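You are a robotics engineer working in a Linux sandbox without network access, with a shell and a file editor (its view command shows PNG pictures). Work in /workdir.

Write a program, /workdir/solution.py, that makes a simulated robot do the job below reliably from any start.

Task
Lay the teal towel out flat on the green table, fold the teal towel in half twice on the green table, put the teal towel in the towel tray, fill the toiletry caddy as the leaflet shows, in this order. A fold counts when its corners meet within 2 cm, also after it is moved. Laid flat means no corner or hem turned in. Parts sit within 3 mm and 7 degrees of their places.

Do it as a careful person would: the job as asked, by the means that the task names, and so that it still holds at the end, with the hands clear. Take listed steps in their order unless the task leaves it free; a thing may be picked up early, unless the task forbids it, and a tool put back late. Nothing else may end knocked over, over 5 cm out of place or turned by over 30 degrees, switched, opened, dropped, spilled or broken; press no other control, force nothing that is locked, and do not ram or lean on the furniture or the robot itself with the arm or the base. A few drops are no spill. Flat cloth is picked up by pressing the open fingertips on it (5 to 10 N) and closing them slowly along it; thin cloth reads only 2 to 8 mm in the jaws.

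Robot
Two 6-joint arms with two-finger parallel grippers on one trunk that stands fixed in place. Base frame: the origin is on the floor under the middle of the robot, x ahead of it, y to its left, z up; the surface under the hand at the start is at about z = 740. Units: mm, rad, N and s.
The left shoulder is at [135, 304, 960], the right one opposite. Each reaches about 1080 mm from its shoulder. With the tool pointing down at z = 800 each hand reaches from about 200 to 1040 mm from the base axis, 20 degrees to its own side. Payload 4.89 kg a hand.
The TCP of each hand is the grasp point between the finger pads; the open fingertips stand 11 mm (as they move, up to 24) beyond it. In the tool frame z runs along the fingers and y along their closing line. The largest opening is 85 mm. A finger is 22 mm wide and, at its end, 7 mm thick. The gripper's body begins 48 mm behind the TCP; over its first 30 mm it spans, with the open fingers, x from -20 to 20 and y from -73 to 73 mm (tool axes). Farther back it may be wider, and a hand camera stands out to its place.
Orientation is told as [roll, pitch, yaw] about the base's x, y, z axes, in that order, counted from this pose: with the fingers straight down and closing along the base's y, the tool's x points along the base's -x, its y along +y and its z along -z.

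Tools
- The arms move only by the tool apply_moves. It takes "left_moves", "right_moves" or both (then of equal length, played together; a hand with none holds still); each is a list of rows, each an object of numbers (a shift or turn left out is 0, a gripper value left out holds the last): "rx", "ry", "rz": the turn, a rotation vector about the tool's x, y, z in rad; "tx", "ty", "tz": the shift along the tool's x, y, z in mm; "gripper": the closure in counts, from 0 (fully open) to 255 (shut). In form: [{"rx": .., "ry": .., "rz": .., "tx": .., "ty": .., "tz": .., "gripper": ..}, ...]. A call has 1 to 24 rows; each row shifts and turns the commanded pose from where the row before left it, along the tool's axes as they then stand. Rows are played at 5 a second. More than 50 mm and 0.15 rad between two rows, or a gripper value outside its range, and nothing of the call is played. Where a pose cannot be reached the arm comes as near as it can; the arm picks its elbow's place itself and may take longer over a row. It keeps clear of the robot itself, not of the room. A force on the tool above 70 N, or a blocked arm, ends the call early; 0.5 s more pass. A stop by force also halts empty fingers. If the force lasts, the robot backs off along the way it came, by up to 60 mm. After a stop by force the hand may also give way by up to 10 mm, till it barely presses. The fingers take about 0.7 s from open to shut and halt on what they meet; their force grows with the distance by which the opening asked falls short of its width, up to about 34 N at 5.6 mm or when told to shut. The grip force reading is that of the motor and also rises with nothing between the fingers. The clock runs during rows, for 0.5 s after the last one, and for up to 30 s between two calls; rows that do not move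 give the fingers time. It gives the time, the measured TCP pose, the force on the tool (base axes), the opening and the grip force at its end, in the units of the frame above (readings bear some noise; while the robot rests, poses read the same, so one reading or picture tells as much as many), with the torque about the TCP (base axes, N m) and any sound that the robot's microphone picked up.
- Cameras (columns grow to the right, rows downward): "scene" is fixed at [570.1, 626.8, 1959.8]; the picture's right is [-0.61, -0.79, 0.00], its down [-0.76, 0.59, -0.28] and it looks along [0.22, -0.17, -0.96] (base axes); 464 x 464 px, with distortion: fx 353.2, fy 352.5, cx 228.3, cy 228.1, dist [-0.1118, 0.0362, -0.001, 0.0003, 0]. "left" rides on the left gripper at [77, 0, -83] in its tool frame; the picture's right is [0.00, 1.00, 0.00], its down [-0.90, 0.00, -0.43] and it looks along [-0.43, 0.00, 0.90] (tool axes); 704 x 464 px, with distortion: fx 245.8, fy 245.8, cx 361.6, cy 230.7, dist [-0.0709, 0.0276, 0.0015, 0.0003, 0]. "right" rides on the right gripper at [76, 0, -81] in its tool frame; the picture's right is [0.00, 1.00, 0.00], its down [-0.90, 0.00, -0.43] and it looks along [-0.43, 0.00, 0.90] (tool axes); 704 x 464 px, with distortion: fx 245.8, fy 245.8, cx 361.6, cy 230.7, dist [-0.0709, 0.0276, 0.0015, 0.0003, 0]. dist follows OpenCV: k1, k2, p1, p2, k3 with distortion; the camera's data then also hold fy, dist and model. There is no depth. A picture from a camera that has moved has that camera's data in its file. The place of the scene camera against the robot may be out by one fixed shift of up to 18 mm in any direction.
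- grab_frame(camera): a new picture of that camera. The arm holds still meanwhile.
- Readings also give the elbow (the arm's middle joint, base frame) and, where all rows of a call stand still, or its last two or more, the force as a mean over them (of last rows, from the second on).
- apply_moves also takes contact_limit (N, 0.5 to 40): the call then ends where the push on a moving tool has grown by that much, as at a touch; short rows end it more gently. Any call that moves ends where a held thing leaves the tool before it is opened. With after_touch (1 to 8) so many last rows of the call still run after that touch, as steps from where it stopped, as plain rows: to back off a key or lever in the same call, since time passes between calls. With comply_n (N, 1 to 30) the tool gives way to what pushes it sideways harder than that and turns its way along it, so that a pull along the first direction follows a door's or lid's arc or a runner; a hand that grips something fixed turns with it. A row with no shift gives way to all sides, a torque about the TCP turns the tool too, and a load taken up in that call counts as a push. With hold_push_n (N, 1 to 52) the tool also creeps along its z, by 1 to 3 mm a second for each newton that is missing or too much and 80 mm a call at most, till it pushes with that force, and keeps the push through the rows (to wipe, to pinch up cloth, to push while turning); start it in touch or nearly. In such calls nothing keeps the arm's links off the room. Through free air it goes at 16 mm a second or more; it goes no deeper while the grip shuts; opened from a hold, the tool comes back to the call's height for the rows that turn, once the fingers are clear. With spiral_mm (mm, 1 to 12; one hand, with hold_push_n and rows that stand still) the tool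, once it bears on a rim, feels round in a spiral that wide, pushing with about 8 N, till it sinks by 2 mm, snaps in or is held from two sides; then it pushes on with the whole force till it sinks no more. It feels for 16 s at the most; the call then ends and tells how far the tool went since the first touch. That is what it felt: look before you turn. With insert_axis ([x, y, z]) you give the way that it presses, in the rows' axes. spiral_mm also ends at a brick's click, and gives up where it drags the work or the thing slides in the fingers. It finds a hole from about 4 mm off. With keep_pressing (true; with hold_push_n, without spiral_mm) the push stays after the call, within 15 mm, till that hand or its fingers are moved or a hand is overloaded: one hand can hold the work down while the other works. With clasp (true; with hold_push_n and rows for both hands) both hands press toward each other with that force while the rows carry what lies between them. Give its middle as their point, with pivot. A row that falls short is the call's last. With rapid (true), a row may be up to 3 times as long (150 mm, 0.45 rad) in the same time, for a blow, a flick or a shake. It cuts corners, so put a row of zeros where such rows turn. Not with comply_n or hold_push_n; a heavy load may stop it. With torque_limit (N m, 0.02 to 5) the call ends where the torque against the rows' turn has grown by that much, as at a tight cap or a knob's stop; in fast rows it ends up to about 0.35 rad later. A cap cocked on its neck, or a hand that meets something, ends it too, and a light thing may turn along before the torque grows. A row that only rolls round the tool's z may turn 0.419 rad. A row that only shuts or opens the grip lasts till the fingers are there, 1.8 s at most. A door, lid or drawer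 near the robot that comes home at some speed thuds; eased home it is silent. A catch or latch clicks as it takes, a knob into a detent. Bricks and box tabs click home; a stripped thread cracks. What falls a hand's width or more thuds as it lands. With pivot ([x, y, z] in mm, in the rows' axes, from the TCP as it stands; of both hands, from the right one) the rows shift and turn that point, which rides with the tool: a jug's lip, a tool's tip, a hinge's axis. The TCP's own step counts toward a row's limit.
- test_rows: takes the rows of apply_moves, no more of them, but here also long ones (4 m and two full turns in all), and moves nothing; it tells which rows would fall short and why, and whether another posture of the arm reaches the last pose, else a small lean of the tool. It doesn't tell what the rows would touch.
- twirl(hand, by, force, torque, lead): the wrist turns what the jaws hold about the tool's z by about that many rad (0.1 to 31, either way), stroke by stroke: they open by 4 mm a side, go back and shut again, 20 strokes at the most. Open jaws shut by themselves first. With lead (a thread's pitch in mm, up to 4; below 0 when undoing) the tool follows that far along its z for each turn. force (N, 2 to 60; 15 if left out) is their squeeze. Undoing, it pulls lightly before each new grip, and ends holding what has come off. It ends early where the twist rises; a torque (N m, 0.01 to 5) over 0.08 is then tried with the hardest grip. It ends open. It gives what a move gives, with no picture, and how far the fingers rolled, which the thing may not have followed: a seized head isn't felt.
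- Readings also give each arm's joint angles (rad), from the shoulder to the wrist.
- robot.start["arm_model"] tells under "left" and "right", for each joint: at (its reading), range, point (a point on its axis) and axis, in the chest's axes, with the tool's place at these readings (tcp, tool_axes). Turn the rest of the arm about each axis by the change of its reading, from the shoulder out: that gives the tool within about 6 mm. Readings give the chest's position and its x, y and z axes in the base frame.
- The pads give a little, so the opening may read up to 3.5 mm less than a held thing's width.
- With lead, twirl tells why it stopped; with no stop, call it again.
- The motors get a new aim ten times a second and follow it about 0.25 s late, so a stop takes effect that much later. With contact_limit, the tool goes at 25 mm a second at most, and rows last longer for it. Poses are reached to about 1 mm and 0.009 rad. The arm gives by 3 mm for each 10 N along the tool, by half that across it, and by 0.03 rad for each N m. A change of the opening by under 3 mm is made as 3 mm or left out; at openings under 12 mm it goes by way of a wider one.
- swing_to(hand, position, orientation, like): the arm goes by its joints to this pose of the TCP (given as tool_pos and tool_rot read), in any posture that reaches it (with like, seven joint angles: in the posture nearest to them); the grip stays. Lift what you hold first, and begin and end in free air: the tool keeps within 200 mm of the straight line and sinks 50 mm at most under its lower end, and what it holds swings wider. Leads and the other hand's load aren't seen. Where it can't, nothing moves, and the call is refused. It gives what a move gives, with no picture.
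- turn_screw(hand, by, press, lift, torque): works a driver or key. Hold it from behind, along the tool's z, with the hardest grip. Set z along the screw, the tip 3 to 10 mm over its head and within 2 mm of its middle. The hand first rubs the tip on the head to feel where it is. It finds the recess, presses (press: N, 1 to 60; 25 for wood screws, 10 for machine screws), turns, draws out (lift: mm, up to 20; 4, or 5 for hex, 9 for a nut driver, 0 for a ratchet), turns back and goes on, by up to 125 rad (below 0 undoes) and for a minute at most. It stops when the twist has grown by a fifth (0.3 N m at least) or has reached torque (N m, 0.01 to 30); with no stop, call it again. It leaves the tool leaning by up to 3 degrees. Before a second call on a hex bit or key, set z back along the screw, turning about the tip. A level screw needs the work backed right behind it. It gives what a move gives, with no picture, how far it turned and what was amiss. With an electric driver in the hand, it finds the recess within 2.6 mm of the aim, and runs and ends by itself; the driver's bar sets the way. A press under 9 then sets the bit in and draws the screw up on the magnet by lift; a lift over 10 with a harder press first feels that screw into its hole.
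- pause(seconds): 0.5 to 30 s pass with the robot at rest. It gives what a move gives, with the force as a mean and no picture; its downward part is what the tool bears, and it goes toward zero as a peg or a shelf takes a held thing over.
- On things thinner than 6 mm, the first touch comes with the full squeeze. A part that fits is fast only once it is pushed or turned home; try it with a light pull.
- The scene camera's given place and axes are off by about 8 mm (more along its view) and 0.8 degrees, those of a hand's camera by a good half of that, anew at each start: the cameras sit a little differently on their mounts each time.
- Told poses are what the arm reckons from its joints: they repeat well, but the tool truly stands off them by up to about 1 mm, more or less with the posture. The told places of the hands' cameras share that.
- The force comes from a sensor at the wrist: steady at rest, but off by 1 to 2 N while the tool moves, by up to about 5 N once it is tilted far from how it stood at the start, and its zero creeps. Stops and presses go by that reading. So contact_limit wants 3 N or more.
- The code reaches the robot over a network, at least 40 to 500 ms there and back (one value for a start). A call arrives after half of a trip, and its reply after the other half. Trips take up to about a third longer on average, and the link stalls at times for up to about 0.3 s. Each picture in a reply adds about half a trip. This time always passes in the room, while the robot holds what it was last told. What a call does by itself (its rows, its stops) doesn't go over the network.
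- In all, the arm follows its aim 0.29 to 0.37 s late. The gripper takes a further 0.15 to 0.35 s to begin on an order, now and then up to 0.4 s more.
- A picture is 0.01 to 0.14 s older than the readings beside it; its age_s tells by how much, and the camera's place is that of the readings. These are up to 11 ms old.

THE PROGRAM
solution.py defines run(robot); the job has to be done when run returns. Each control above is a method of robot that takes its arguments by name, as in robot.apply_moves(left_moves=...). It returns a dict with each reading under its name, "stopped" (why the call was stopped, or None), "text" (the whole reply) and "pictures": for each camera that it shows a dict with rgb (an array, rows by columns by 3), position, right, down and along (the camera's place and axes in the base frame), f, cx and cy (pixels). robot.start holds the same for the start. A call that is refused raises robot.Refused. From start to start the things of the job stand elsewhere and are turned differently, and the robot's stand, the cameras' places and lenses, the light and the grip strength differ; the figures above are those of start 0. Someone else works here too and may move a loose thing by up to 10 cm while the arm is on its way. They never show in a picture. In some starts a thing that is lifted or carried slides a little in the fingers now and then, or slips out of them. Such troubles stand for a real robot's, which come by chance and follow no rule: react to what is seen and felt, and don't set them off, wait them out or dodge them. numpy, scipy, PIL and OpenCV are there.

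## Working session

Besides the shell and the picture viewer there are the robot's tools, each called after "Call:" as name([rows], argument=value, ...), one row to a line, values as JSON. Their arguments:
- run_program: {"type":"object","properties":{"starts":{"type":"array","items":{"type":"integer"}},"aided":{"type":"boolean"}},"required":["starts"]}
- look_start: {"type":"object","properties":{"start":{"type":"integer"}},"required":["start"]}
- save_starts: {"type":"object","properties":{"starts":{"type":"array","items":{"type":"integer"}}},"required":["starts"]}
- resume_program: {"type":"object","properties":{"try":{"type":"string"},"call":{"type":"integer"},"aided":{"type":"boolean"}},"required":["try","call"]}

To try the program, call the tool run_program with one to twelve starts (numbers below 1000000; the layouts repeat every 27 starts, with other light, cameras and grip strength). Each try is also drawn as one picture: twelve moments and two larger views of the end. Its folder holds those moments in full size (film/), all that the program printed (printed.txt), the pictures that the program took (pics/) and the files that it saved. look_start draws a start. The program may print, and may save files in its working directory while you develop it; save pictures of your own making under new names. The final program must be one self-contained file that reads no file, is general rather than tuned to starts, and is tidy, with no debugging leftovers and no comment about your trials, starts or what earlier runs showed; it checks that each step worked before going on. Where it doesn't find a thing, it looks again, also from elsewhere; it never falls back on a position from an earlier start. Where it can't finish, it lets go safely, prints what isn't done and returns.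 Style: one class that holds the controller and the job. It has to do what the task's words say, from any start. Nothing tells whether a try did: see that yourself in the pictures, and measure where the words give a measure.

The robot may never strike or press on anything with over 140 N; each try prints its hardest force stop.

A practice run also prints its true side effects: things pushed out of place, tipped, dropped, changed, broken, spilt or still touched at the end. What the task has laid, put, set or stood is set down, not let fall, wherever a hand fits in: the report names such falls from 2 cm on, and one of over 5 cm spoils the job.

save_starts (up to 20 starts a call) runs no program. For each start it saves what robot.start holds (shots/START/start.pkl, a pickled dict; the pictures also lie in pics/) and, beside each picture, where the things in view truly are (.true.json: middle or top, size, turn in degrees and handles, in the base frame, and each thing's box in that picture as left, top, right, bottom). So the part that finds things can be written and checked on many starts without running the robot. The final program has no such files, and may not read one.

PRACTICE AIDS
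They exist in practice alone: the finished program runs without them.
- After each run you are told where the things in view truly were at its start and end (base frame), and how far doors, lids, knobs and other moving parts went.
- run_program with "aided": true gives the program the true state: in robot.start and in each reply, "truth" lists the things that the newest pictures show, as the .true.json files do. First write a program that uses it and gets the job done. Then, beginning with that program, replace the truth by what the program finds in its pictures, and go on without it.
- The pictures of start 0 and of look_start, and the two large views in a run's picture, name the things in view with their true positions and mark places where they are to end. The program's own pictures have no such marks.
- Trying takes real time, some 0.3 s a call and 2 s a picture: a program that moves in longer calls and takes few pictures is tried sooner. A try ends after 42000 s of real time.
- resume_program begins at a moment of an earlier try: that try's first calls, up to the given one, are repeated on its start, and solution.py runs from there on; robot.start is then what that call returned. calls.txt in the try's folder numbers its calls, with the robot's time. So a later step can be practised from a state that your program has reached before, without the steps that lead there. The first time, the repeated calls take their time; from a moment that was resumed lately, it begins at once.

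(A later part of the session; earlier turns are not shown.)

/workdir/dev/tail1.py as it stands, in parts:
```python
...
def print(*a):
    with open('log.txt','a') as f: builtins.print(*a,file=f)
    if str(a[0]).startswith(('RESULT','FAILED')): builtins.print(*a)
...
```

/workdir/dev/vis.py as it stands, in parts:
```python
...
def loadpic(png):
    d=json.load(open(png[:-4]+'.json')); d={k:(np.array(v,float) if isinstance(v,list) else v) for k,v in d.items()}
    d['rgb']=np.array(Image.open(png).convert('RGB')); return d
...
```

```bash
cd /workdir && cat src/40_caddy.py; cat dev/build.sh dev/tail1.py dev/tail2.py dev/r1.py dev/r2.py dev/mock.py dev/vis.py dev/mont.py
```

```text
    # ------------------------------------------------------------ finding toiletries

    def find_part(self, views, part, centre, half):
        """A loose part's top as x, y, z, yaw and whether it lies on its side; None if it is not in the views."""
        pitch = 2.0 if half > 60 else 1.0
        cells = grid(centre, half, pitch)
        free = (self.on_table(cells)[..., 1] > 0) & (self.on_table(cells)[..., 1] < 520)
        for other in self.seated:
            free &= norm(cells - self.place_of(other)) > other.top[0] / 2 + 8
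        if part.colour in ('brown', 'terracotta', 'orange', 'white'):
            free &= outside(turned(cells - self.caddy[:2], -self.caddy[3]), CADDY_SIZE) > 0
        shapes = [(self.table_z + base + part.height, part.top, False) for base in (BOARD_HEIGHT, 0)]
        if part in BOTTLES:
            shapes.append((self.table_z + BOTTLE_WIDTH / 2 + 3, (BOTTLE_BODY, BOTTLE_WIDTH), True))
        best = .15, None
        for top, size, lying in shapes:
            score, yaws = match(self.part_area(views, part, raised(cells, top), lying), size, pitch)
            score *= free
            for _ in range(2):
                cell = np.unravel_index(score.argmax(), score.shape)
                if score[cell] < best[0]:
                    break
                fitted, agreement = fit_outline(views, flat_model(*outline(size)), np.r_[cells[cell], top, yaws[cell]],
                                                (4, 4, 4, .1), (pitch + .7, 1.5, 1), far_side=not lying)
                if agreement > .5 and score[cell] * agreement > best[0]:
                    best = score[cell] * agreement, (fitted, lying)
                score[norm(cells - cells[cell]) < 25] = 0
        return best[1]

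    @staticmethod
    def part_area(views, part, points, lying):
        """How much a level grid of points looks like the top of a part."""
        pitch = points[0, 1, 0] - points[0, 0, 0]
        if part in BOTTLES and not lying:
            shoulder = cv2.GaussianBlur(share(views, [part.colour], points - 20 * UP), (0, 0), 10 / pitch)
            return share(views, ['white'], points) * np.minimum(5 * shoulder, 1)
        area = share(views, [part.colour], points)
        if lying or part.colour == 'terracotta':
            area = cv2.morphologyEx(area, cv2.MORPH_CLOSE, cv2.getStructuringElement(cv2.MORPH_ELLIPSE, (int(36 / pitch) | 1,) * 2))
        return area

    def place_of(self, part):
        return self.caddy[:2] + turned(part.place, self.caddy[3])

    def survey(self, spread=1.0):
        """Look over the board from three sides and note where the loose parts are."""
        self.rise()
        views = [self.look_at(self.world(self.board + np.multiply(offset, spread)), 320, turn)
                 for offset, turn in (((0, -70), -1.2), ((0, 0), .3), ((-70, 0), 1.9))]
        self.track_caddy(views)
        self.last_seen = {}
        for part in PARTS:
            found = part not in self.seated and self.find_part(views, part, self.world(self.board)[:2], 330)
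            if found:
                self.last_seen[part] = found

    def rise(self, height=150):
        climb = self.table_z + height - self.pose('left')[0][2]
        if climb > 0:
            self.shift(['left'], climb * UP, rest=0)

    def circle(self, xy, z, turns, opening=None):
        """Pictures with the upright tool over one point, at several turns of the wrist."""
        views = []
        for turn in turns:
            swing = posture('left', raised(xy, z), TOOL_DOWN)[1]
            self.go(raised(xy, z), attitude(swing + turn), opening=opening, rest=2)
            views.append(self.look())
        return views

    def inspect(self, part):
        """Find a part and look at it from all round; gives its pose, whether it lies, and the views."""
        for attempt in range(5):
            if part not in self.last_seen:
                self.survey(1 + attempt * .4)
            if part not in self.last_seen:
                continue
            pose, _ = self.last_seen.pop(part)
            self.rise()
            turns = np.array([-2.1, 0, 2.1]) * np.copysign(1, -posture('left', *self.pose('left'))[2])
            views = self.circle(pose[:2], self.table_z + 150, turns, opening=85)
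            found = self.find_part(views, part, pose[:2], 50)
            if found:
                self.last_seen[part] = found
                if norm(found[0][:2] - pose[:2]) < 15:
                    return (*found, views)
        raise RuntimeError(f'the {part.name} was not found')

    # ------------------------------------------------------------ handling toiletries

    def finger_room(self, part, pose, yaw):
        """The least gap between the opened fingers and other things, for a grip at this yaw."""
        fingers = np.array([(x, y * (part.top[0] / 2 + 16)) for x in (-11, 0, 11) for y in (-1, 1)])
        fingers = pose[:2] + turned(fingers, yaw)
        gaps = [outside(turned(fingers - at[:2], -at[3]), (77, 30) if lying else other.foot or other.top).min()
                for other, (at, lying) in self.last_seen.items() if other is not part and at[2] > pose[2] - part.hold - 3]
        if self.caddy[2] > pose[2] - part.hold - 3:
            gaps.append(outside(turned(fingers - self.caddy[:2], -self.caddy[3]), CADDY_SIZE).min())
        return min(gaps + [12])

    def choose_yaws(self, part, pose, facing):
        """The tool's yaw for taking a part, and its yaw against the caddy for setting it down."""
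        plans = []
        for pick in (pose[3] + np.array([PI / 2, -PI / 2]) if len(part.top) == 2 else np.arange(0, 2 * PI, PI / 12)):
            if facing is not None:
                puts = [pick - facing - PI / 2]
            else:
                puts = [PI / 2, -PI / 2] + [PI / 2 - .3, PI / 2 + .3] * (len(part.top) == 1)
            for put in puts:
                if self.can_turn_to(pose[:2], pick) and self.can_turn_to(self.place_of(part), self.caddy[3] + put):
                    swing = abs(wrap(self.caddy[3] + put - pick))
                    plans.append((self.finger_room(part, pose, pick) - abs(wrap(put - PI / 2)) - .2 * swing, pick, put))
        return max(plans)[1:]

    def settle(self, point, axes, drop):
        """Bring the point that lies a drop below the TCP to a place, as nearly as the arm can."""
        self.go(point - drop * axes[:, 2], axes, step=20, rest=2)
        for _ in range(2):
            position, now = self.pose('left')
            miss = point - position - drop * now[:, 2]
            if norm(miss[:2]) < .25:
                break
            self.go(point - drop * axes[:, 2], axes, rest=2)

    def take(self, part, pose, yaw):
        """Grip a standing part by its top; False if it has moved meanwhile or is not held."""
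        width, axes = part.top[0], attitude(yaw)
        drop = fingertip(width)
        self.go(raised(pose[:2], self.pose('left')[0][2]), axes, opening=min(width + 16, 85), rest=0)
        self.settle(pose[:3] + 14 * UP, axes, drop)
        again, agreement = fit_outline([self.look()], flat_model(*outline(part.top)), pose, (4, 4, .1, .1), (2, 1.2), far_side=True)
        if agreement < .4 or norm(again[:2] - pose[:2]) > 2:
            return False
        if not self.shift(['left'], -(14 + part.hold) * UP, step=5, contact_limit=6):
            return False
        self.set_fingers(['left'], width - 5)
        return self.holds(width)

    def holds(self, width):
        return width - 4 < self.opening('left') < width + 3 and self.reading['left_gripper_force'] > 5

    def seat(self, part, axes, drop):
        """Lower a held part into its place; True if it went all the way."""
        floor = self.caddy[2] - POCKET_DEPTH + part.seat
        mouth = floor + (POCKET_DEPTH if part.foot else 10)
        self.settle(raised(self.place_of(part), mouth + 4), axes, drop)
        self.shift(['left'], (floor - mouth - 6) * UP, step=2, contact_limit=4)
        short = self.pose('left')[0][2] - drop - floor
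        if short > 3 and part.name != 'soap':
            self.play({'left': [{}] * 3}, hold_push_n=8, spiral_mm=4)
            short = self.pose('left')[0][2] - drop - floor
        return short < (3 if part.name != 'soap' else 8)

    def put_in(self, part):
        """One try at moving a part to its place in the caddy."""
        pose, lying, views = self.inspect(part)
        if lying:
            return self.stand_up(part, pose, views)
        pick, put = self.choose_yaws(part, pose, self.label_facing(part, pose, views))
        if not self.take(part, pose, pick):
            self.set_fingers(['left'], min(part.top[0] + 16, 85))
            del self.last_seen[part]
            return
        drop = self.pose('left')[0][2] - pose[2] + part.height
        height = self.table_z + 108 + drop
        self.go(raised(pose[:2], height), attitude(pick), step=25, rest=0)
        self.go(raised(self.place_of(part), height), attitude(self.caddy[3] + put), step=30, rest=2)
        self.track_caddy([self.look()])
        done = self.holds(part.top[0]) and self.seat(part, attitude(self.caddy[3] + put), drop)
        self.set_fingers(['left'], part.top[0] + 8)
        self.shift(['left'], 20 * UP, step=8, rest=0)
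        del self.last_seen[part]
        if done:
            self.seated.add(part)

    def label_facing(self, part, pose, views):
        return None

    def stand_up(self, part, pose, views):
        pass
#!/bin/bash
cd /workdir; cat src/[0-8]*.py dev/tail1.py dev/tail2.py dev/$1.py > solution.py; python3 -m py_compile solution.py; python3 -m pyflakes solution.py 2>/dev/null


# ======================= dev harness
import builtins
def print(*a):
    with open('log.txt','a') as f: builtins.print(*a,file=f)
    if str(a[0]).startswith(('RESULT','FAILED')): builtins.print(*a)
np.set_printoptions(precision=1,suppress=True,linewidth=200)
NAMES=dict(zip([p.name for p in PARTS],['shampoo bottle','conditioner bottle','shower gel bottle','body lotion bottle','lip balm tin','cotton bud pot','soap dish','pot lid','lavender soap']))
class Spy:
    def __init__(s,r): s.r=r; s.start=r.start; s.truth={t['name']:t for t in r.start.get('truth') or []}; s.Refused=r.Refused; s.n=0; s.pics=0; s.time=0
    def __getattr__(s,name):
        def call(**kw):
            r=getattr(s.r,name)(**kw); s.n+=1; s.time=r.get('time',s.time)
            for t in r.get('truth') or []: s.truth[t['name']]=t
            if 'left_tool_pos' in r:
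                extra=[l for l in r['text'].split('chest axes')[-1].split('\n')[1:] if l and 'changed by as much' not in l]
                if extra or r['stopped']: print('    #%d'%s.n,str(r['stopped'])[:70],'|',' | '.join(extra)[:260])
            return r
        return call
_fit=fit_outline; LASTFIT=[None]
def fit_outline(*a,**k):
    r=_fit(*a,**k); LASTFIT[0]=r; return r
class Dev(Housekeeper):
    def T(s,n): return s.robot.truth.get(NAMES.get(n,n))
    def say(s,*a): print('#%d t%d'%(s.robot.n,s.robot.time),*a)
    def inspect(s,part):
        r=super().inspect(part); t=s.T(part.name)
        s.say('inspect',part.name,r[0],'lying' if r[1] else '', (np.r_[r[0][:2]-t['centre'][:2],r[0][2]-t['foot_top_z'][1]],t['yaw'],t['tilt']) if t else ''); return r
    def take(s,part,pose,yaw):
        r=super().take(part,pose,yaw); s.say(' take',r,'check',LASTFIT[0][0][:2]-pose[:2],'%.2f'%LASTFIT[0][1],'at',s.pose('left')[0]-pose[:3],'open',s.opening('left'),s.reading['left_gripper_force']); return r
    def settle(s,point,axes,drop):
        n=s.robot.n; super().settle(point,axes,drop); p,R=s.pose('left'); s.say('  settle',s.robot.n-n,point-p-drop*R[:,2])
    def track_caddy(s,views):
        old=s.caddy.copy(); r=super().track_caddy(views); s.say('  caddy',r,'%.2f'%LASTFIT[0][1],(s.caddy-old)*[1,1,1,57.3]); return r
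    def seat(s,part,axes,drop):
        r=super().seat(part,axes,drop); p,R=s.pose('left')
        s.say(' seat',r,'foot over caddy top %.1f'%(p[2]-drop-s.caddy[2]),'xy',(p+drop*R[:,2])[:2]-s.place_of(part),'F',s.reading['left_force'],'open',s.opening('left')); return r
    def report(s):
        c=s.T('toiletry caddy')
        if not c: return
        a=math.radians(c['yaw']); print('caddy',c['centre'],c['yaw'],c['tilt'])
        for p in PARTS:
            t=s.T(p.name); print('  %-15s'%p.name,turned(np.subtract(t['centre'][:2],c['centre'][:2]),-a)-p.place,t['foot_top_z'],'yaw',wrap(t['yaw']-c['yaw'],360),'tilt',t['tilt'])
def fmt(a): return '('+','.join('%d'%round(x) for x in np.ravel(a))+')'
class DevT(Dev):
    def tw(s,tag):
        t=s.T('teal towel')
        if not t: return s.say(tag)
        K=np.array(t['own_corners']); Q=np.c_[s.on_table(K),K[:,2]-740]
        s.say(tag,' '.join(fmt(q) for q in Q),'open',t['lies_open'],'top',int(t['top_z']-740))
        return Q
    def see_towel(s,*a,**k):
        r=super().see_towel(*a,**k); s.tw('SEE'); print('      area %.3f'%(r.area/295/410),' '.join(fmt(c.point)+'f%.0f'%c.flaw for c in r.corners)); return r
    def corner_near(s,views,point,*a):
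        try: r=super().corner_near(views,point,*a)
        finally: s.tw('NEAR '+fmt(point))
        print('      found',r[0].point,'f%.0f'%r[0].flaw); return r
    def pinch(s,poses,*a):
        try: super().pinch(poses,*a)
        finally: s.say('pinch',*[h[0]+fmt(s.tip(h))+' o%.1f'%s.opening(h) for h in poses])
    def carry(s,*st,**k):
        try: super().carry(*st,**k)
        finally:
            e={h:s.pose(h)[0]-st[-1][h][0] for h in st[-1]}
            s.tw(' carry '+' '.join(h[0]+fmt(s.tip(h))+(' OFF'+fmt(e[h]) if norm(e[h])>6 else '')+(' F%d'%norm(s.reading[h+'_force']) if norm(s.reading[h+'_force'])>6 else '') for h in st[0])+' |')
    def take_tail(s,hang):
        r=super().take_tail(hang); s.tw('tail %s %s o%.1f |'%(r,fmt(s.tip('right')),s.opening('right'))); return r
    def let_go(s,*a):
        super().let_go(*a); s.tw(' letgo')
    def flat_spot(s):
        r=super().flat_spot(); s.say('  flatspot',r); return r
    def fold_spot(s):
        r=super().fold_spot(); s.say('  foldspot',r); return r
    def find_tray(s):
        r=super().find_tray(); t=s.T('towel tray inside'); s.say('tray',r[0],'%.1f'%math.degrees(r[1]),t and (s.on_table(np.array(t['top'])),wrap(math.degrees(s.heading)-t['yaw'],180))); return r
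    def gap(s,tag,pairs):
        Q=s.tw(tag)
        if Q is None: return
        if pairs==1:
            m=min(([(0,1),(3,2)],[(0,3),(1,2)]),key=lambda m:sum(norm(Q[i,:2]-Q[j,:2]) for i,j in m))
            out=sorted((Q[i,0],(Q[i]-Q[j])[:2]*np.sign(Q[i,2]-Q[j,2])) for i,j in m)
            print('RESULT',tag,'top-bottom',[o[1].round() .tolist() for o in out])
        else:
            Q=Q[Q[:,2].argsort()]; print('RESULT',tag,'max %.0f'%max(norm(a[:2]-b[:2]) for a in Q for b in Q),' '.join(fmt(q-Q[0]) for q in Q[1:]))
    def setup(k):
        v=k.find_table(); k.board=k.table_patch(v,-1); k.calibrate(k.board); k.find_edge()
        t=k.T('green table'); k.say('table',k.on_table(np.array(t['top'])),'%.2f'%math.degrees(k.heading),'z %.1f'%k.table_z)
        k.survey(); k.say('parts',len(k.last_seen))
def run(robot):
    k=Dev(Spy(robot)); v=k.find_table(); k.board=k.table_patch(v,-1); k.say('table',k.origin,math.degrees(k.heading),k.board)
    k.calibrate(k.board); k.say('cal',k.caddy*[1,1,1,57.3],k.mount['left']*[1,1,1,57.3,57.3,57.3],LASTFIT[0][1])
    p=k.world((-560,150),60); k.go(p+[0,0,100],attitude(0))
    if robot.start['left_tool_pos'][0]%2<1:
      for w in (85,58,44,23,0):
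        k.go(p*[1,1,0]+[0,0,k.table_z+fingertip(w)+6],attitude(0),opening=w,rest=4); f0=k.reading['left_force'][2]
        k.shift(['left'],-10*UP,step=1,contact_limit=4); f=k.reading['left_force'][2]-f0
        k.say('tip',w,k.opening('left'),'%.1f'%(k.pose('left')[0][2]+.3*f-k.table_z),'F %.1f'%f); k.shift(['left'],20*UP)
    k.survey(); k.say({p.name:v[0] for p,v in k.last_seen.items()})
    for part in PARTS:
        for _ in range(2):
            if part not in k.seated: k.put_in(part)
    k.rise(200); k.look_at(k.caddy[:3],220,0.3); k.report()
def run(robot):
    k=DevT(Spy(robot)); k.setup()
    try:
        s=k.lay_flat(); print('RESULT flat')
        b=k.fold_across(s); s=k.see_towel(b+(-147,100),330,2); k.gap('fold1',1)
        b=k.fold_along(s); s=k.see_towel(b+(-100,70),260,4); k.gap('fold2',2)
        m,t=k.put_in_tray(s); s=k.see_towel(m,300,5); k.gap('tray',2)
    except RuntimeError as e: print('FAILED',e)
import sys,os; sys.path.insert(0,'/workdir'); sys.path.insert(0,'/workdir/dev'); os.chdir('/tmp')
import solution as S
from solution import *
import builtins; print=builtins.print
from vis import truth
import inspect as I
class Mock:
    Refused=Exception
    def __init__(s):
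        s.P={'left':[np.array([450.,510,1090]),TOOL_DOWN.copy(),85],'right':[np.array([440.,-420,1070]),attitude(1.5),85]}; s.t=0; s.start=s.read(); s.seen=set()
    def read(s):
        r={'stopped':None,'time':s.t,'text':''}
        for h,(p,R,o) in s.P.items():
            r[h+'_tool_pos']=p.tolist(); r[h+'_tool_rot']=Rotation.from_matrix(R@TOOL_DOWN).as_euler('xyz').tolist(); r[h+'_opening']=o; r[h+'_force']=[0,0,0]; r[h+'_gripper_force']=20
        return r
    def apply_moves(s,**k):
        for h in HANDS:
            for row in k.get(h+'_moves',[]):
                p,R,o=s.P[h]; t=np.array([row.get(a,0) for a in('tx','ty','tz')]); r=np.array([row.get(a,0) for a in('rx','ry','rz')])
                assert norm(t)<=50 and norm(r)<=.15,(t,r)
                p=p+R@t; R=R@Rotation.from_rotvec(r).as_matrix()
                if 'gripper' in row: assert 0<=row['gripper']<=255; o=max(85-row['gripper']/3,8)
                s.P[h]=[p,R,o]; st,_,w=posture(h,p,R)
                if st>817 or abs(w)>2.97 or st<250:
                    f=[(x.function,x.lineno) for x in I.stack() if x.filename.endswith('solution.py') and x.function not in('call','play','move','carry','go','shift')][:2]
                    if (h,str(f)) not in s.seen: s.seen.add((h,str(f))); print('   reach',h,int(st),round(w,2),f,K.on_table(p).round(),int(p[2]-740))
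        s.t+=.2*max(len(v) for a,v in k.items() if a.endswith('moves'))+.8
        return s.read()
def rect(u,v,a,b): return trace(outside(MAP-(u+a/2,v+b/2),(a,b))<0)
for i in map(int,sys.argv[1:]):
    T=truth(i); K=k=Housekeeper(Mock()); k.heading=PI/4; k.origin=np.array(T['green table']['top'][:2])-421*unit(-PI/4)
    def box(t,size): return outside(turned(k.world(MAP)[...,:2]-t.get('top',t.get('centre'))[:2],-math.radians(t['yaw'])),size)<0
    k.taken=box(T['towel tray inside'],(240,300))|box(T['toiletries board'],(220,345))|box(T['toiletry caddy'],(200,122))|(MAP[...,1]>550)
    k.last_seen={p:(np.r_[T[n]['centre'][:2],T[n]['foot_top_z'][1],0],False) for p,n in zip(PARTS,NAMES.values())}
    k.look=lambda c='left':None
    fs=k.flat_spot(); fo=k.fold_spot(); print(i,'flat',fs,'fold',fo)
    S.share=lambda v,c,p:((p[...,2]>740+150)&(norm(p[...,:2]-p[0,60,:2])<30)).astype(float)
    def near(views,point,within,layers=1):
        s=rect(point[0]-200,point[1],200,100); return k.rectangle(s)[2],s
    k.corner_near=near
    t=T['towel tray inside']; k.find_tray=lambda:(k.overview(np.array((300,210)),380) and k.on_table(np.array(t['top'])),math.radians(wrap(45-t['yaw'],180)))
    k.overview(np.array((-20,230)))
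    k.open_out(rect(-80,125,200,150),False); k.withdraw(); k.overview(np.array((-20,230)))
    e=k.free_end(rect(fs[0],-60,295,380)); k.pinch({h:outward(h,k.world(c.point+18*c.inward)) for h,c in e.items()}); k.spread(True); k.withdraw(); k.overview(np.array((-20,230)))
    s=rect(*fs,295,410); assert k.is_flat(s)
    b=k.fold_across(s); k.withdraw(); k.overview(b+(-147,100),330)
    b=k.fold_along(rect(*fo,295,205)); k.withdraw(); k.overview(b+(-100,70),260)
    m,_=k.put_in_tray(rect(b[0]-205,b[1],205,147)); k.overview(m,300)
    k.pinch({'left':outward('left',k.world((0,200)))}); k.go(*outward('left',k.world((-80,200),640))); k.put_down()
    print('   time',int(k.robot.t))
import numpy as np, cv2, json, pickle
from PIL import Image
def loadpic(png):
    d=json.load(open(png[:-4]+'.json')); d={k:(np.array(v,float) if isinstance(v,list) else v) for k,v in d.items()}
    d['rgb']=np.array(Image.open(png).convert('RGB')); return d
def project(pic,P):
    d=np.asarray(P,float)-pic['position']; z=d@pic['along']; x=d@pic['right']/z; y=d@pic['down']/z
    k1,k2,p1,p2,k3=pic['dist']; r2=x*x+y*y; g=1+k1*r2+k2*r2*r2+k3*r2**3
    xd=x*g+2*p1*x*y+p2*(r2+2*x*x); yd=y*g+p1*(r2+2*y*y)+2*p2*x*y
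    out=np.stack([pic['cx']+pic['f']*xd,pic['cy']+pic['fy']*yd],-1); out[(z<=1)|(r2>4)]=-1e4; return out
def ortho(pic,C,u0,u1,v0,v1,res,z=740):
    u,v=np.meshgrid(np.arange(u0,u1,res),np.arange(v1,v0,-res)); s=2**-.5
    P=np.stack([C[0]+(u+v)*s,C[1]+(u-v)*s,np.full(u.shape,z)],-1)[:, ::-1]
    q=project(pic,P).astype(np.float32); return cv2.remap(pic['rgb'],q[...,0],q[...,1],cv2.INTER_CUBIC)
def truth(i):
    T={}
    for c in ['scene','left','right']:
        for t in json.load(open(f'/workdir/shots/{i}/pics/000_{c}.true.json'))['things']: T[t['name']]=t
    return T
import sys
from PIL import Image
out=sys.argv[1]; cols=int(sys.argv[2]); sc=float(sys.argv[3]); ims=[Image.open(f).convert('RGB') for f in sys.argv[4:]]
from PIL import ImageDraw
ims2=[]
for f,im in zip(sys.argv[4:],ims):
    im=im.resize((int(im.width*sc),int(im.height*sc)),Image.LANCZOS); ImageDraw.Draw(im).text((3,3),f.split('/')[-1],fill=(255,255,0)); ims2.append(im)
ims=ims2
w=max(i.width for i in ims); h=max(i.height for i in ims)
W=Image.new('RGB',(w*cols,h*((len(ims)+cols-1)//cols)))
for i,im in enumerate(ims): W.paste(im,(w*(i%cols),h*(i//cols)))
W.save(out)
```

```bash
cd /workdir && ls runs | tail -20; ls runs/024_start13 runs/024_start13/pics | head -80; for k in 0 2; do echo == $k; grep -v "flatspot\|caddy\|force on the tool" runs/024_start$k/log.txt 2>/dev/null | cut -c1-150 | head -70; done
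```

```text
021_start5
021_start6
021_start7
021_start8
021_start9
022_start0
022_start2
022_start3
023_start0
023_start1
023_start12
023_start13
023_start2
023_start5
024_start0
024_start1
024_start12
024_start13
024_start2
024_start5
runs/024_start13:
calls.txt
film
film.png
log.txt
pics
printed.txt
solution.py

runs/024_start13/pics:
000_left.json
000_left.png
000_right.json
000_right.png
000_scene.json
000_scene.png
003_scene.json
003_scene.png
005_left.json
005_left.png
008_left.json
008_left.png
011_left.json
011_left.png
013_left.json
013_left.png
016_left.json
016_left.png
018_left.json
018_left.png
021_left.json
021_left.png
025_left.json
025_left.png
028_left.json
028_left.png
030_left.json
030_left.png
033_left.json
033_left.png
036_left.json
036_left.png
038_left.json
038_left.png
050_right.json
050_right.png
056_right.json
056_right.png
061_right.json
061_right.png
076_left.json
076_left.png
078_left.json
078_left.png
087_right.json
087_right.png
092_right.json
092_right.png
097_right.json
097_right.png
111_left.json
111_left.png
113_left.json
113_left.png
122_right.json
122_right.png
127_right.json
127_right.png
131_right.json
131_right.png
144_left.json
144_left.png
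146_left.json
146_left.png
155_right.json
155_right.png
159_right.json
159_right.png
164_right.json
164_right.png
== 0
#19 t31 table [-10.2 420.8] 45.17 z 740.3
#25 t42 parts 9
#29 t50 SEE (69,301,3) (-65,242,2) (-128,278,9) (110,129,6) open 0.26 top 68
      area 0.256 (-106,156)f16 (-124,278)f35 (-40,289)f25 (61,303)f21 (66,306)f20 (83,257)f21 (86,262)f20 (112,130)f5 (42,115)f12 (38,88)f18
#33 t67 pinch l(99,139,3) o5.5
#34 t73  carry l(-129,203,637) | (-75,174,387) (-127,194,145) (-155,244,259) (-125,205,639) open 0.11 top 651
#39 t87 tail True (-110,188,171) o2.8 | (-47,185,390) (-110,183,143) (-170,247,260) (-125,205,639) open 0.11 top 651
#40 t92  carry r(-278,116,350) l(152,-39,349) | (-22,45,181) (-287,115,324) (-161,58,127) (156,-39,351) open 0.2 top 383
#41 t97  carry r(-186,371,55) l(244,214,56) | (25,174,3) (-196,364,30) (-139,140,3) (248,215,58) open 0.48 top 88
#43 t100  letgo (11,177,3) (-196,366,29) (-159,148,3) (209,234,3) open 0.52 top 88
#47 t107 NEAR (-119,117) (11,177,3) (-197,365,29) (-159,148,3) (209,234,3) open 0.52 top 89
      found [-158.1  148.2] f4
#51 t123 pinch l(-148,164,3) o5.5
#52 t128  carry l(24,326,437) r(-193,325,440) | (-124,304,144) (-207,319,416) (11,311,438) (-21,339,56) open 0.11 top 474
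#54 t136  carry r(-193,-50,46) F6 l(53,-50,43) | (-197,200,3) (-205,-43,23) (36,-59,50) (19,327,4) open 0.79 top 81
#56 t140  letgo (-196,200,3) (-179,-14,-136) (101,-29,-72) (19,324,4) open 0.73 top 36
#61 t151 SEE (-196,200,3) (-179,-12,-136) (101,-23,-73) (19,324,4) open 0.72 top 36
      area 0.705 (-214,-7)f6 (-245,196)f11 (21,325)f5 (85,-8)f11
#66 t174 pinch l(12,311,3) o3.2 r(-225,193,14) o4.8
    #67 stopped in row 3 (left hand): the held thing left the tool; the comman | stopped in row 3 (left hand): the held thing left the tool; the comma
#67 t175  carry l(-5,303,73) OFF(206,-271,-287) r(-209,200,76) OFF(159,-166,-278) | (-185,197,58) (-193,0,-119) (99,-7,-71) (18,328,3) open 0.7 top 88
the towel slipped from the fingers
#74 t194  letgo (-174,-10,-40) (-241,88,46) (6,-7,4) (-184,223,3) open 0.41 top 52
#79 t202 SEE (-174,-10,-40) (-241,88,46) (6,-7,4) (-184,223,3) open 0.4 top 52
      area 0.388 (-203,-13)f10 (-241,72)f10 (-248,73)f93 (-232,143)f21 (-185,224)f3 (-8,181)f10 (6,-6)f4
#83 t219 pinch l(-175,211,3) o4.4
#84 t224  carry l(-126,197,636) | (-130,239,390) (-72,182,141) (-223,236,269) (-124,201,635) open 0.15 top 646
#96 t251 tail False (-112,189,191) o0.0 | (-110,201,390) (-77,182,139) (-185,188,263) (-124,201,635) open 0.13 top 645
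#103 t269  letgo (-81,212,24) (-1,306,3) (-134,314,4) (-65,-55,33) open 0.4 top 39
#107 t276 SEE (-81,212,24) (-1,306,3) (-134,314,4) (-65,-55,33) open 0.4 top 39
      area 0.404 (-59,-70)f111 (-140,173)f10 (-133,314)f3 (8,362)f18 (47,334)f14
#111 t293 pinch l(9,346,6) o8.7
#112 t298  carry l(-130,200,637) | (-192,148,257) (-139,179,617) (-188,219,542) (-136,143,233) open 0.1 top 655
#114 t302 tail False (-288,216,190) o84.9 | (-189,153,256) (-138,179,616) (-193,219,543) (-134,140,232) open 0.11 top 655
#121 t319  letgo (-123,201,3) (-134,-39,-123) (-197,-22,-83) (-81,194,5) open 0.33 top 42
#125 t326 SEE (-123,201,3) (-134,-34,-123) (-197,-15,-84) (-81,194,5) open 0.32 top 42
      area 0.286 (-162,1)f8 (-128,233)f6 (-12,-10)f18 (-66,-10)f24
#129 t339 pinch l(-116,221,6) o3.7
#130 t344  carry l(-130,198,637) | (-150,205,620) (-217,209,297) (-139,163,161) (-83,196,356) open 0.11 top 647
#132 t348 tail False (-288,216,190) o84.9 | (-150,205,620) (-213,238,299) (-136,199,160) (-73,214,358) open 0.11 top 647
#139 t366  letgo (-25,-35,-65) (-132,203,3) (-34,349,3) (66,176,12) open 0.4 top 41
#143 t373 SEE (-25,-35,-65) (-132,203,3) (-34,349,3) (66,176,12) open 0.4 top 41
      area 0.373 (-96,-15)f7 (-132,201)f44 (-139,248)f15 (-35,349)f5 (71,177)f13 (0,-6)f10
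#147 t390 pinch l(-32,332,4) o5.5
#148 t395  carry l(-129,198,636) | (-105,169,147) (-180,263,379) (-121,210,638) (-169,92,274) open 0.09 top 645
#160 t423 tail True (-110,197,185) o2.1 | (-105,137,150) (-148,259,374) (-121,210,638) (-206,115,272) open 0.09 top 645
    #161 stopped in row 14 (right hand): the held thing left the tool; the comm | stopped in row 14 (right hand): the held thing left the tool; the co
#161 t426  carry r(-253,129,324) OFF(27,9,-27) l(98,0,394) OFF(-4,-54,44) | (227,-25,-64) (62,66,137) (109,7,393) (103,-152,53) open 0.14 top 405
the towel slipped from the fingers
#168 t444  letgo (-45,196,3) (56,149,3) (-47,-55,-1) (-163,318,12) open 0.39 top 32
#172 t451 SEE (-45,196,3) (56,149,3) (-47,-55,-1) (-163,318,12) open 0.39 top 32
      area 0.376 (-162,322)f7 (5,320)f9 (56,148)f4 (-72,-59)f31
#176 t468 pinch l(-148,311,6) o5.3
#177 t473  carry l(-128,200,636) | (-41,218,382) (-95,181,141) (-167,232,254) (-128,202,635) open 0.12 top 645
#181 t483 tail True (-111,182,179) o2.8 | (-48,192,382) (-101,174,140) (-170,232,254) (-128,202,635) open 0.13 top 645
#182 t488  carry r(-278,117,350) l(142,-38,349) | (-46,43,180) (-278,127,311) (-167,63,127) (143,-37,348) open 0.21 top 387
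#183 t493  carry r(-187,371,56) l(235,216,55) | (2,172,3) (-191,382,16) (-144,125,3) (236,217,53) open 0.49 top 92
#185 t496  letgo (-14,175,3) (-191,379,16) (-163,128,3) (184,238,10) open 0.53 top 91
#189 t502 NEAR (-119,117) (-14,175,3) (-191,379,16) (-163,128,3) (184,238,10) open 0.53 top 92
      found [-163.6  127.3] f5
#193 t519 pinch l(-155,144,3) o5.3
#194 t524  carry l(41,326,437) r(-193,325,440) | (-129,292,161) (-204,318,401) (29,311,436) (-14,366,72) open 0.1 top 476
#196 t531  carry r(-193,-51,46) F6 l(56,-50,43) | (-206,188,3) (-195,-37,12) (39,-58,49) (6,324,11) open 0.77 top 82
#198 t535  letgo (-206,188,3) (-186,7,-145) (96,-19,-77) (9,318,11) open 0.7 top 37
#203 t546 SEE (-206,188,3) (-185,-15,-146) (97,-17,-77) (9,318,11) open 0.71 top 37
      area 0.684 (-218,-9)f9 (-228,117)f18 (-251,189)f10 (11,322)f7 (79,-5)f8
#208 t568 pinch l(2,307,3) o4.8 r(-231,186,14) o6.4
#209 t573  carry l(42,-35,357) r(-194,-34,356) | (-188,-38,303) (-261,-7,24) (8,-44,-44) (53,-29,367) open 0.13 top 367
#212 t583  carry r(-191,451,12) F7 l(88,451,10) | (-185,417,3) (-234,117,29) (43,67,6) (95,459,23) open 0.89 top 29
#214 t588  letgo (-184,415,3) (-235,117,30) (44,68,6) (93,480,3) open 0.91 top 30
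== 2
#19 t32 table [ -1.4 421.2] 45.16 z 740.2
#25 t42 parts 9
#29 t50 SEE (78,301,3) (-57,242,2) (-119,279,9) (119,130,6) open 0.26 top 68
      area 0.255 (-99,153)f19 (-118,284)f25 (-43,282)f24 (54,303)f19 (72,300)f24 (92,265)f24 (93,268)f25 (121,129)f5 (54,118)f11 (46,88)f17
#33 t62 pinch l(108,139,3) o4.1
#34 t68  carry l(-66,200,637) | (-39,135,408) (-129,243,154) (-127,202,246) (-66,198,640) open 0.13 top 653
#39 t82 tail True (-51,232,150) o2.4 | (2,157,407) (-90,237,149) (-115,206,245) (-67,198,640) open 0.11 top 652
#40 t87  carry r(-271,116,349) l(180,-46,349) | (12,44,178) (-307,118,363) (-147,57,158) (180,-47,353) open 0.21 top 392
#41 t92  carry r(-179,369,55) l(273,204,55) | (53,144,4) (-215,362,69) (-109,156,4) (273,202,58) open 0.44 top 97
#43 t95  letgo (39,150,4) (-215,362,69) (-139,160,4) (239,268,9) open 0.51 top 97
#47 t101 NEAR (-111,117) (39,150,4) (-215,362,69) (-139,160,4) (239,268,9) open 0.51 top 97
      found [-138.5  161.7] f3
#51 t117 pinch l(-128,177,3) o6.0
#52 t123  carry l(22,323,436) r(-185,326,440) | (-163,239,127) (-213,320,467) (14,305,430) (38,337,69) open 0.13 top 486
#54 t131  carry r(-186,-50,45) l(54,-49,43) | (-212,262,3) (-210,-44,75) (40,-63,49) (61,332,3) open 0.84 top 93
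#56 t133  letgo (-212,262,3) (-189,-48,-98) (100,-16,-72) (60,331,4) open 0.82 top 27
#61 t143 SEE (-212,262,3) (-191,-15,-104) (99,-15,-72) (60,331,4) open 0.8 top 27
      area 0.782 (-205,-10)f7 (-222,268)f10 (62,333)f6 (93,-9)f8
#66 t166 pinch l(50,319,4) o5.6 r(-204,260,3) o5.6
#67 t170  carry l(49,-35,357) r(-185,-34,356) | (-199,-30,352) (-224,-77,-9) (69,-91,-16) (61,-31,344) open 0.16 top 370
#70 t179  carry r(-184,415,8) l(85,417,13) | (-199,412,4) (-218,49,3) (61,14,4) (91,420,3) open 0.91 top 23
#72 t182  letgo (-196,431,3) (-218,49,3) (61,14,4) (89,429,4) open 0.93 top 29
#77 t192 SEE (-196,431,3) (-218,49,3) (61,14,4) (89,429,4) open 0.93 top 29
      area 0.952 (-219,42)f12 (-199,439)f12 (-55,420)f21 (92,429)f7 (60,13)f4
#82 t216 pinch l(81,419,9) o4.8 r(-186,424,2) o6.0
#83 t221  carry l(48,-35,357) r(-185,-34,355) | (-190,-31,355) (-201,-30,-13) (85,-89,1) (61,-31,344) open 0.15 top 374
#86 t230  carry r(-185,415,7) l(86,416,10) F6 | (-192,414,7) (-218,46,3) (73,22,5) (97,428,5) open 0.93 top 25
#88 t234  letgo (-192,453,3) (-218,46,3) (73,24,4) (95,436,5) open 0.98 top 12
#93 t243 SEE (-192,453,3) (-218,46,3) (73,24,4) (95,436,5) open 0.98 top 12
      area 0.999 (-219,45)f7 (-190,453)f6 (101,439)f11 (72,22)f5
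#98 t259 pinch l(88,433,9) o3.6 r(-177,439,3) o4.1
#99 t264  carry l(51,-36,357) r(-185,-36,353) OFF(0,1,-7) | (-192,-33,351) (-196,7,3) (102,-5,3) (56,-37,346) open 0.18 top 374
#102 t273  carry r(-185,415,7) l(83,416,9) | (-192,414,5) (-219,29,4) (75,13,4) (92,421,3) open 0.97 top 18
#104 t276  letgo (-194,438,3) (-219,29,4) (75,13,4) (93,426,4) open 0.99 top 8
#109 t285 SEE (-194,438,3) (-219,29,4) (75,13,4) (93,426,4) open 0.99 top 8
      area 1.012 (-220,26)f6 (-194,438)f5 (94,428)f8 (76,12)f2
RESULT flat
#109 t285   foldspot [-148.   46.]
#114 t306 pinch r(-204,37,3) o5.2 l(62,23,5) o6.4
#115 t310  carry r(-131,44,398) l(131,45,398) | (-133,64,3) (-139,45,412) (143,45,404) (160,46,9) open 0.1 top 412
#116 t314  carry r(-131,294,168) l(133,295,170) | (-133,65,3) (-136,293,183) (144,292,177) (157,63,3) open 0.65 top 183
#117 t314 NEAR (147,46) (-133,65,3) (-136,293,183) (144,292,177) (157,63,3) open 0.65 top 183
      found [156.3  30.9] f6
#118 t319  carry r(-115,76,24) l(149,67,23) | (-133,65,3) (-119,77,39) (161,65,28) (157,63,3) open 0.46 top 39
#120 t323  letgo (-133,65,3) (-128,40,24) (162,42,16) (157,63,3) open 0.47 top 25
#125 t330 SEE (-133,65,3) (-128,40,24) (162,42,16) (157,63,3) open 0.47 top 25
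      area 0.465 (-145,40)f12 (-144,228)f11 (160,225)f7 (165,35)f12
#125 t330 fold1 (-133,65,3) (-128,40,24) (162,42,16) (157,63,3) open 0.47 top 25
RESULT fold1 top-bottom [[4.0, -25.0], [4.0, -21.0]]
#130 t348 pinch r(-130,212,3) o6.0 l(-133,58,7) o6.9
#131 t350  carry r(-102,211,66) l(-102,59,67) | (-112,66,63) (-101,45,79) (148,36,16) (145,58,3) open 0.42 top 81
#132 t355  carry r(-28,-36,293) l(125,-35,294) | (117,-46,289) (136,-34,305) (126,-24,12) (158,-47,4) open 0.07 top 314
#133 t360  carry r(-29,255,116) l(123,255,115) | (116,245,109) (134,254,128) (135,40,3) (164,29,3) open 0.41 top 137
#134 t360 NEAR (141,33) (116,245,109) (133,255,128) (135,40,3) (164,29,3) open 0.41 top 137
      found [163.8  35.9] f7
#135 t364  carry r(-5,81,37) l(149,78,37) | (141,74,26) (161,79,49) (133,36,3) (160,21,3) open 0.29 top 58
#137 t367  letgo (153,63,9) (162,66,32) (133,36,3) (160,22,3) open 0.29 top 34
#142 t376 SEE (153,63,9) (162,66,32) (133,36,3) (160,22,3) open 0.29 top 34
      area 0.264 (-48,52)f7 (-36,193)f10 (145,192)f222 (185,180)f22 (161,28)f6
#142 t376 fold2 (153,63,9) (162,66,32) (133,36,3) (160,22,3) open 0.29 top 34
RESULT fold2 max 44 (-28,13,0) (-7,41,6) (1,44,29)
#146 t379 tray [293.4 182.5] 5.9 (array([302.6, 182.4]), 6.162879456200471)
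#155 t392 NEAR (161,-42) (154,-4,9) (162,-3,30) (133,-27,-11) (159,-40,-16) open 0.28 top 33
      found [158.9 -32.6] f10
#159 t407  carry l(47,43,244) | (80,56,254) (82,62,272) (51,35,248) (63,39,246) open 0.12 top 273
#160 t412  carry l(320,198,235) | (326,163,246) (334,161,263) (311,194,238) (311,184,237) open 0.12 top 263
#162 t419  carry l(236,85,46) | (250,53,60) (255,56,79) (229,81,51) (231,70,52) open 0.22 top 79
#168 t429 SEE (243,43,17) (246,44,47) (215,70,9) (205,46,12) open 0.23 top 48
      area 0.220 (203,54)f12 (208,93)f26 (230,151)f22 (238,213)f17 (307,233)f19 (365,203)f24 (269,33)f19
#168 t429 tray (243,43,17) (246,44,47) (215,70,9) (205,46,12) open 0.23 top 48
```

```bash
cd /workdir && python3 dev/mont.py /tmp/m.png 2 0.9 runs/024_start13/pics/050_right.png runs/024_start13/pics/056_right.png runs/024_start13/pics/061_right.png runs/024_start13/pics/087_right.png; ls runs/024_start2/pics/*.png | tr '\n' ' ' | sed 's#runs/024_start2/pics/##g'; ls runs/024_start2/film
```

```text
000_left.png 000_right.png 000_scene.png 004_scene.png 006_left.png 009_left.png 011_left.png 014_left.png 016_left.png 019_left.png 021_left.png 024_left.png 026_left.png 029_left.png 031_left.png 034_left.png 036_left.png 048_right.png 060_left.png 062_left.png 079_left.png 081_left.png 099_left.png 101_left.png 118_left.png 121_left.png 137_left.png 139_left.png 149_left.png 156_left.png 158_left.png 168_left.png 175_left.png 177_left.png 179_left.png 181_left.png 189_left.png 191_left.png 203_left.png 205_left.png 00_0s.png
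01_20s.png
02_39s.png
03_68s.png
04_87s.png
05_118s.png
06_141s.png
07_190s.png
08_229s.png
09_292s.png
10_349s.png
11_430s.png
```

View /tmp/m.png

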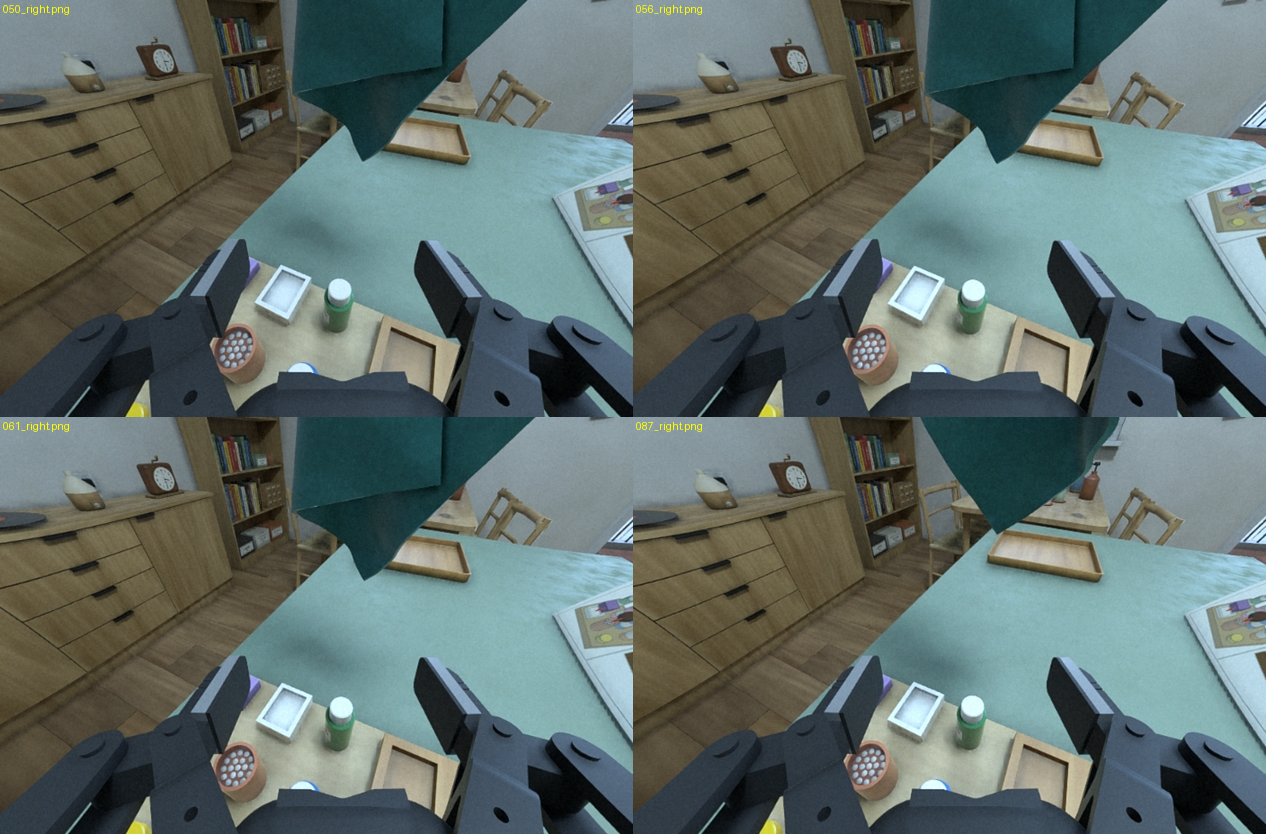

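```bash
cd /workdir && grep -v "flatspot\|caddy\|force on the tool" runs/024_start13/log.txt | cut -c1-150 | head -14; cat > /tmp/lab.py <<'E'
import sys; sys.path.insert(0,'/workdir'); sys.path.insert(0,'/workdir/dev')
import numpy as np, cv2
from vis import loadpic
from PIL import Image
for f in sys.argv[1:]:
    p=loadpic(f); rgb=cv2.GaussianBlur(p['rgb'].astype(np.float32),(0,0),.7)
    tint=np.log(rgb+6)@np.float32([[1,0,0],[-1,-1,1],[0,1,0]])
    red,blue,light=np.moveaxis(tint,-1,0)
    g=(red+blue<-.13)&(np.abs(red-blue)<.25)&(light>4.3)
    print(f,g.sum(),np.median(tint[g],0),'table px',tint[220,480],tint[270,330],'towel',tint[50,400],tint[140,400])
E
python3 /tmp/lab.py runs/024_start13/pics/050_right.png runs/024_start0/pics/*_right.png runs/024_start2/pics/048_right.png | cut -c1-250
```

```text
#20 t41 table [ -8.4 422.3] 44.81 z 738.7
#26 t55 parts 9
#30 t65 SEE (70,302,3) (-65,244,2) (-127,281,9) (110,130,6) open 0.26 top 68
      area 0.258 (-108,155)f18 (-125,277)f31 (-49,286)f26 (63,298)f24 (63,307)f23 (94,234)f28 (88,243)f30 (112,130)f5 (22,98)f15
#34 t83 pinch l(99,140,3) o6.7
#35 t89  carry l(-128,200,636) | (-29,236,394) (-141,203,147) (-213,214,260) (-124,203,639) open 0.12 top 652
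#48 t125 tail False (-110,194,111) o0.0 | (-51,169,393) (-129,190,147) (-167,245,259) (-124,203,640) open 0.11 top 652
#55 t145  letgo (30,197,31) (-56,310,3) (-148,168,3) (-42,-45,-43) open 0.4 top 31
#59 t153 SEE (30,197,31) (-56,310,3) (-148,168,3) (-42,-44,-43) open 0.4 top 31
      area 0.387 (-80,-18)f14 (-145,164)f10 (-138,239)f11 (-24,359)f5 (42,18)f10 (-63,-18)f21
#63 t166 pinch l(-23,343,5) o5.1
#64 t172  carry l(-127,200,637) | (-161,124,334) (-163,218,611) (-131,272,368) (-149,181,203) open 0.13 top 648
#76 t203 tail False (-110,192,112) o0.0 | (-166,132,331) (-163,218,611) (-119,271,366) (-136,185,203) open 0.12 top 648
#83 t221  letgo (-133,129,3) (-108,10,15) (-27,214,20) (-48,286,3) open 0.36 top 60
runs/024_start13/pics/050_right.png 19062 [-0.0464375  -0.10413432  5.005334  ] table px [-0.26650333  0.0144825   5.173473  ] [-0.28789568  0.01917648  4.853997  ] towel [-0.762449    0.04408789  4.162001  ] [-0.72565913  0.03504872  3.9446259 ]
runs/024_start0/pics/000_right.png 98613 [-0.09391403 -0.12963629  5.2311735 ] table px [ 0.21903086 -0.29789162  5.293578  ] [-0.10355234 -0.13182878  5.3076644 ] towel [-0.09233761 -0.12929106  5.0943766 ] [-0.09326839 -0.12768555  5.197727  ]
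runs/024_start0/pics/047_right.png 72777 [-0.09156847 -0.10744905  5.405933  ] table px [-0.08824158 -0.10576248  5.4287953 ] [-0.09465694 -0.11826897  5.1493278 ] towel [-0.568218   -0.16522408  4.264882  ] [-0.42677832 -0.15899229  4.063067  ]
runs/024_start0/pics/111_right.png 75156 [-0.09163475 -0.10745478  5.439263  ] table px [-0.0952487  -0.10990143  5.4605694 ] [-0.08592367 -0.1207819   5.1350346 ] towel [-0.6441865 -0.1675353  4.088538 ] [-0.59190416 -0.12315464  4.444633  ]
runs/024_start0/pics/116_right.png 72970 [-0.09134221 -0.10711455  5.3933573 ] table px [-0.08548737 -0.10601807  5.407495  ] [-0.08782721 -0.11599588  5.061121  ] towel [-0.39236617 -0.12072611  4.1030083 ] [-0.5967157  -0.12633467  4.3431673 ]
runs/024_start0/pics/121_right.png 73546 [-0.09125352 -0.10711527  5.4004936 ] table px [-0.078578  -0.1025753  5.413547 ] [-0.08616543 -0.12178326  5.078903  ] towel [-0.25162363 -0.09052849  4.378814  ] [-0.59535336 -0.14390802  4.37619   ]
runs/024_start0/pics/144_right.png 73912 [-0.0918622  -0.10699415  5.4048977 ] table px [-0.09050608 -0.10203886  5.4314647 ] [-0.09322119 -0.11863852  5.26093   ] towel [-0.25236988 -0.05937338  4.9496636 ] [ 0.01999044 -0.03825808  5.537364  ]
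runs/024_start0/pics/164_right.png 74753 [-0.09182644 -0.1073513   5.4195313 ] table px [-0.08952427 -0.10896301  5.4359193 ] [-0.07307959 -0.11901379  5.1033797 ] towel [-0.59369683 -0.13037491  4.308501  ] [-0.17836714 -0.10393286  4.4022827 ]
runs/024_start0/pics/185_right.png 72476 [-0.09141636 -0.10722303  5.4612007 ] table px [-0.08938742 -0.10348892  5.48071   ] [-0.08391285 -0.12956715  5.125785  ] towel [-0.572459   -0.13414907  4.3459024 ] [-0.6356361  -0.19747543  4.349239  ]
runs/024_start0/pics/189_right.png 72127 [-0.09159327 -0.10740995  5.386851  ] table px [-0.08460379 -0.09753132  5.4072013 ] [-0.08556604 -0.11925983  5.060003  ] towel [-0.5769377  -0.15614796  4.2405796 ] [-0.5923457  -0.12577105  4.151572  ]
runs/024_start0/pics/194_right.png 73392 [-0.09172773 -0.1073966   5.403631  ] table px [-0.08955669 -0.10513592  5.4233804 ] [-0.09049988 -0.11690331  5.072998  ] towel [-0.56362486 -0.16071129  4.247279  ] [-0.59855556 -0.14874697  4.1517797 ]
runs/024_start0/pics/217_right.png 73006 [-0.09164953 -0.1076057   5.4599795 ] table px [-0.09287167 -0.10675716  5.4764557 ] [-0.08987808 -0.12160921  5.170313  ] towel [-0.5872159  -0.09480953  4.5293756 ] [-0.3236103 -0.1381073  4.209397 ]
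runs/024_start0/pics/303_right.png 72037 [-0.09167194 -0.10760498  5.3701687 ] table px [-0.09277916 -0.10452414  5.391266  ] [-0.08023548 -0.13166046  5.039285  ] towel [-0.6333604  -0.14418697  4.044751  ] [-0.5650945  -0.13037586  4.215334  ]
runs/024_start0/pics/337_right.png 75839 [-0.09247494 -0.10799694  5.3837585 ] table px [-0.09120846 -0.10202122  5.4088063 ] [-0.0921483  -0.12398577  5.0784    ] towel [-0.57616687 -0.07361317  4.548922  ] [-0.59470844 -0.05164671  4.7190347 ]
runs/024_start2/pics/048_right.png 68661 [-0.15384722 -0.04434872  5.213823  ] table px [-0.1576829 -0.0412426  5.26401  ] [-0.1471138  -0.01774693  5.2377133 ] towel [-0.52545667  0.00559473  4.117723  ] [-0.2580819  -0.01974678  4.2777395 ]
```

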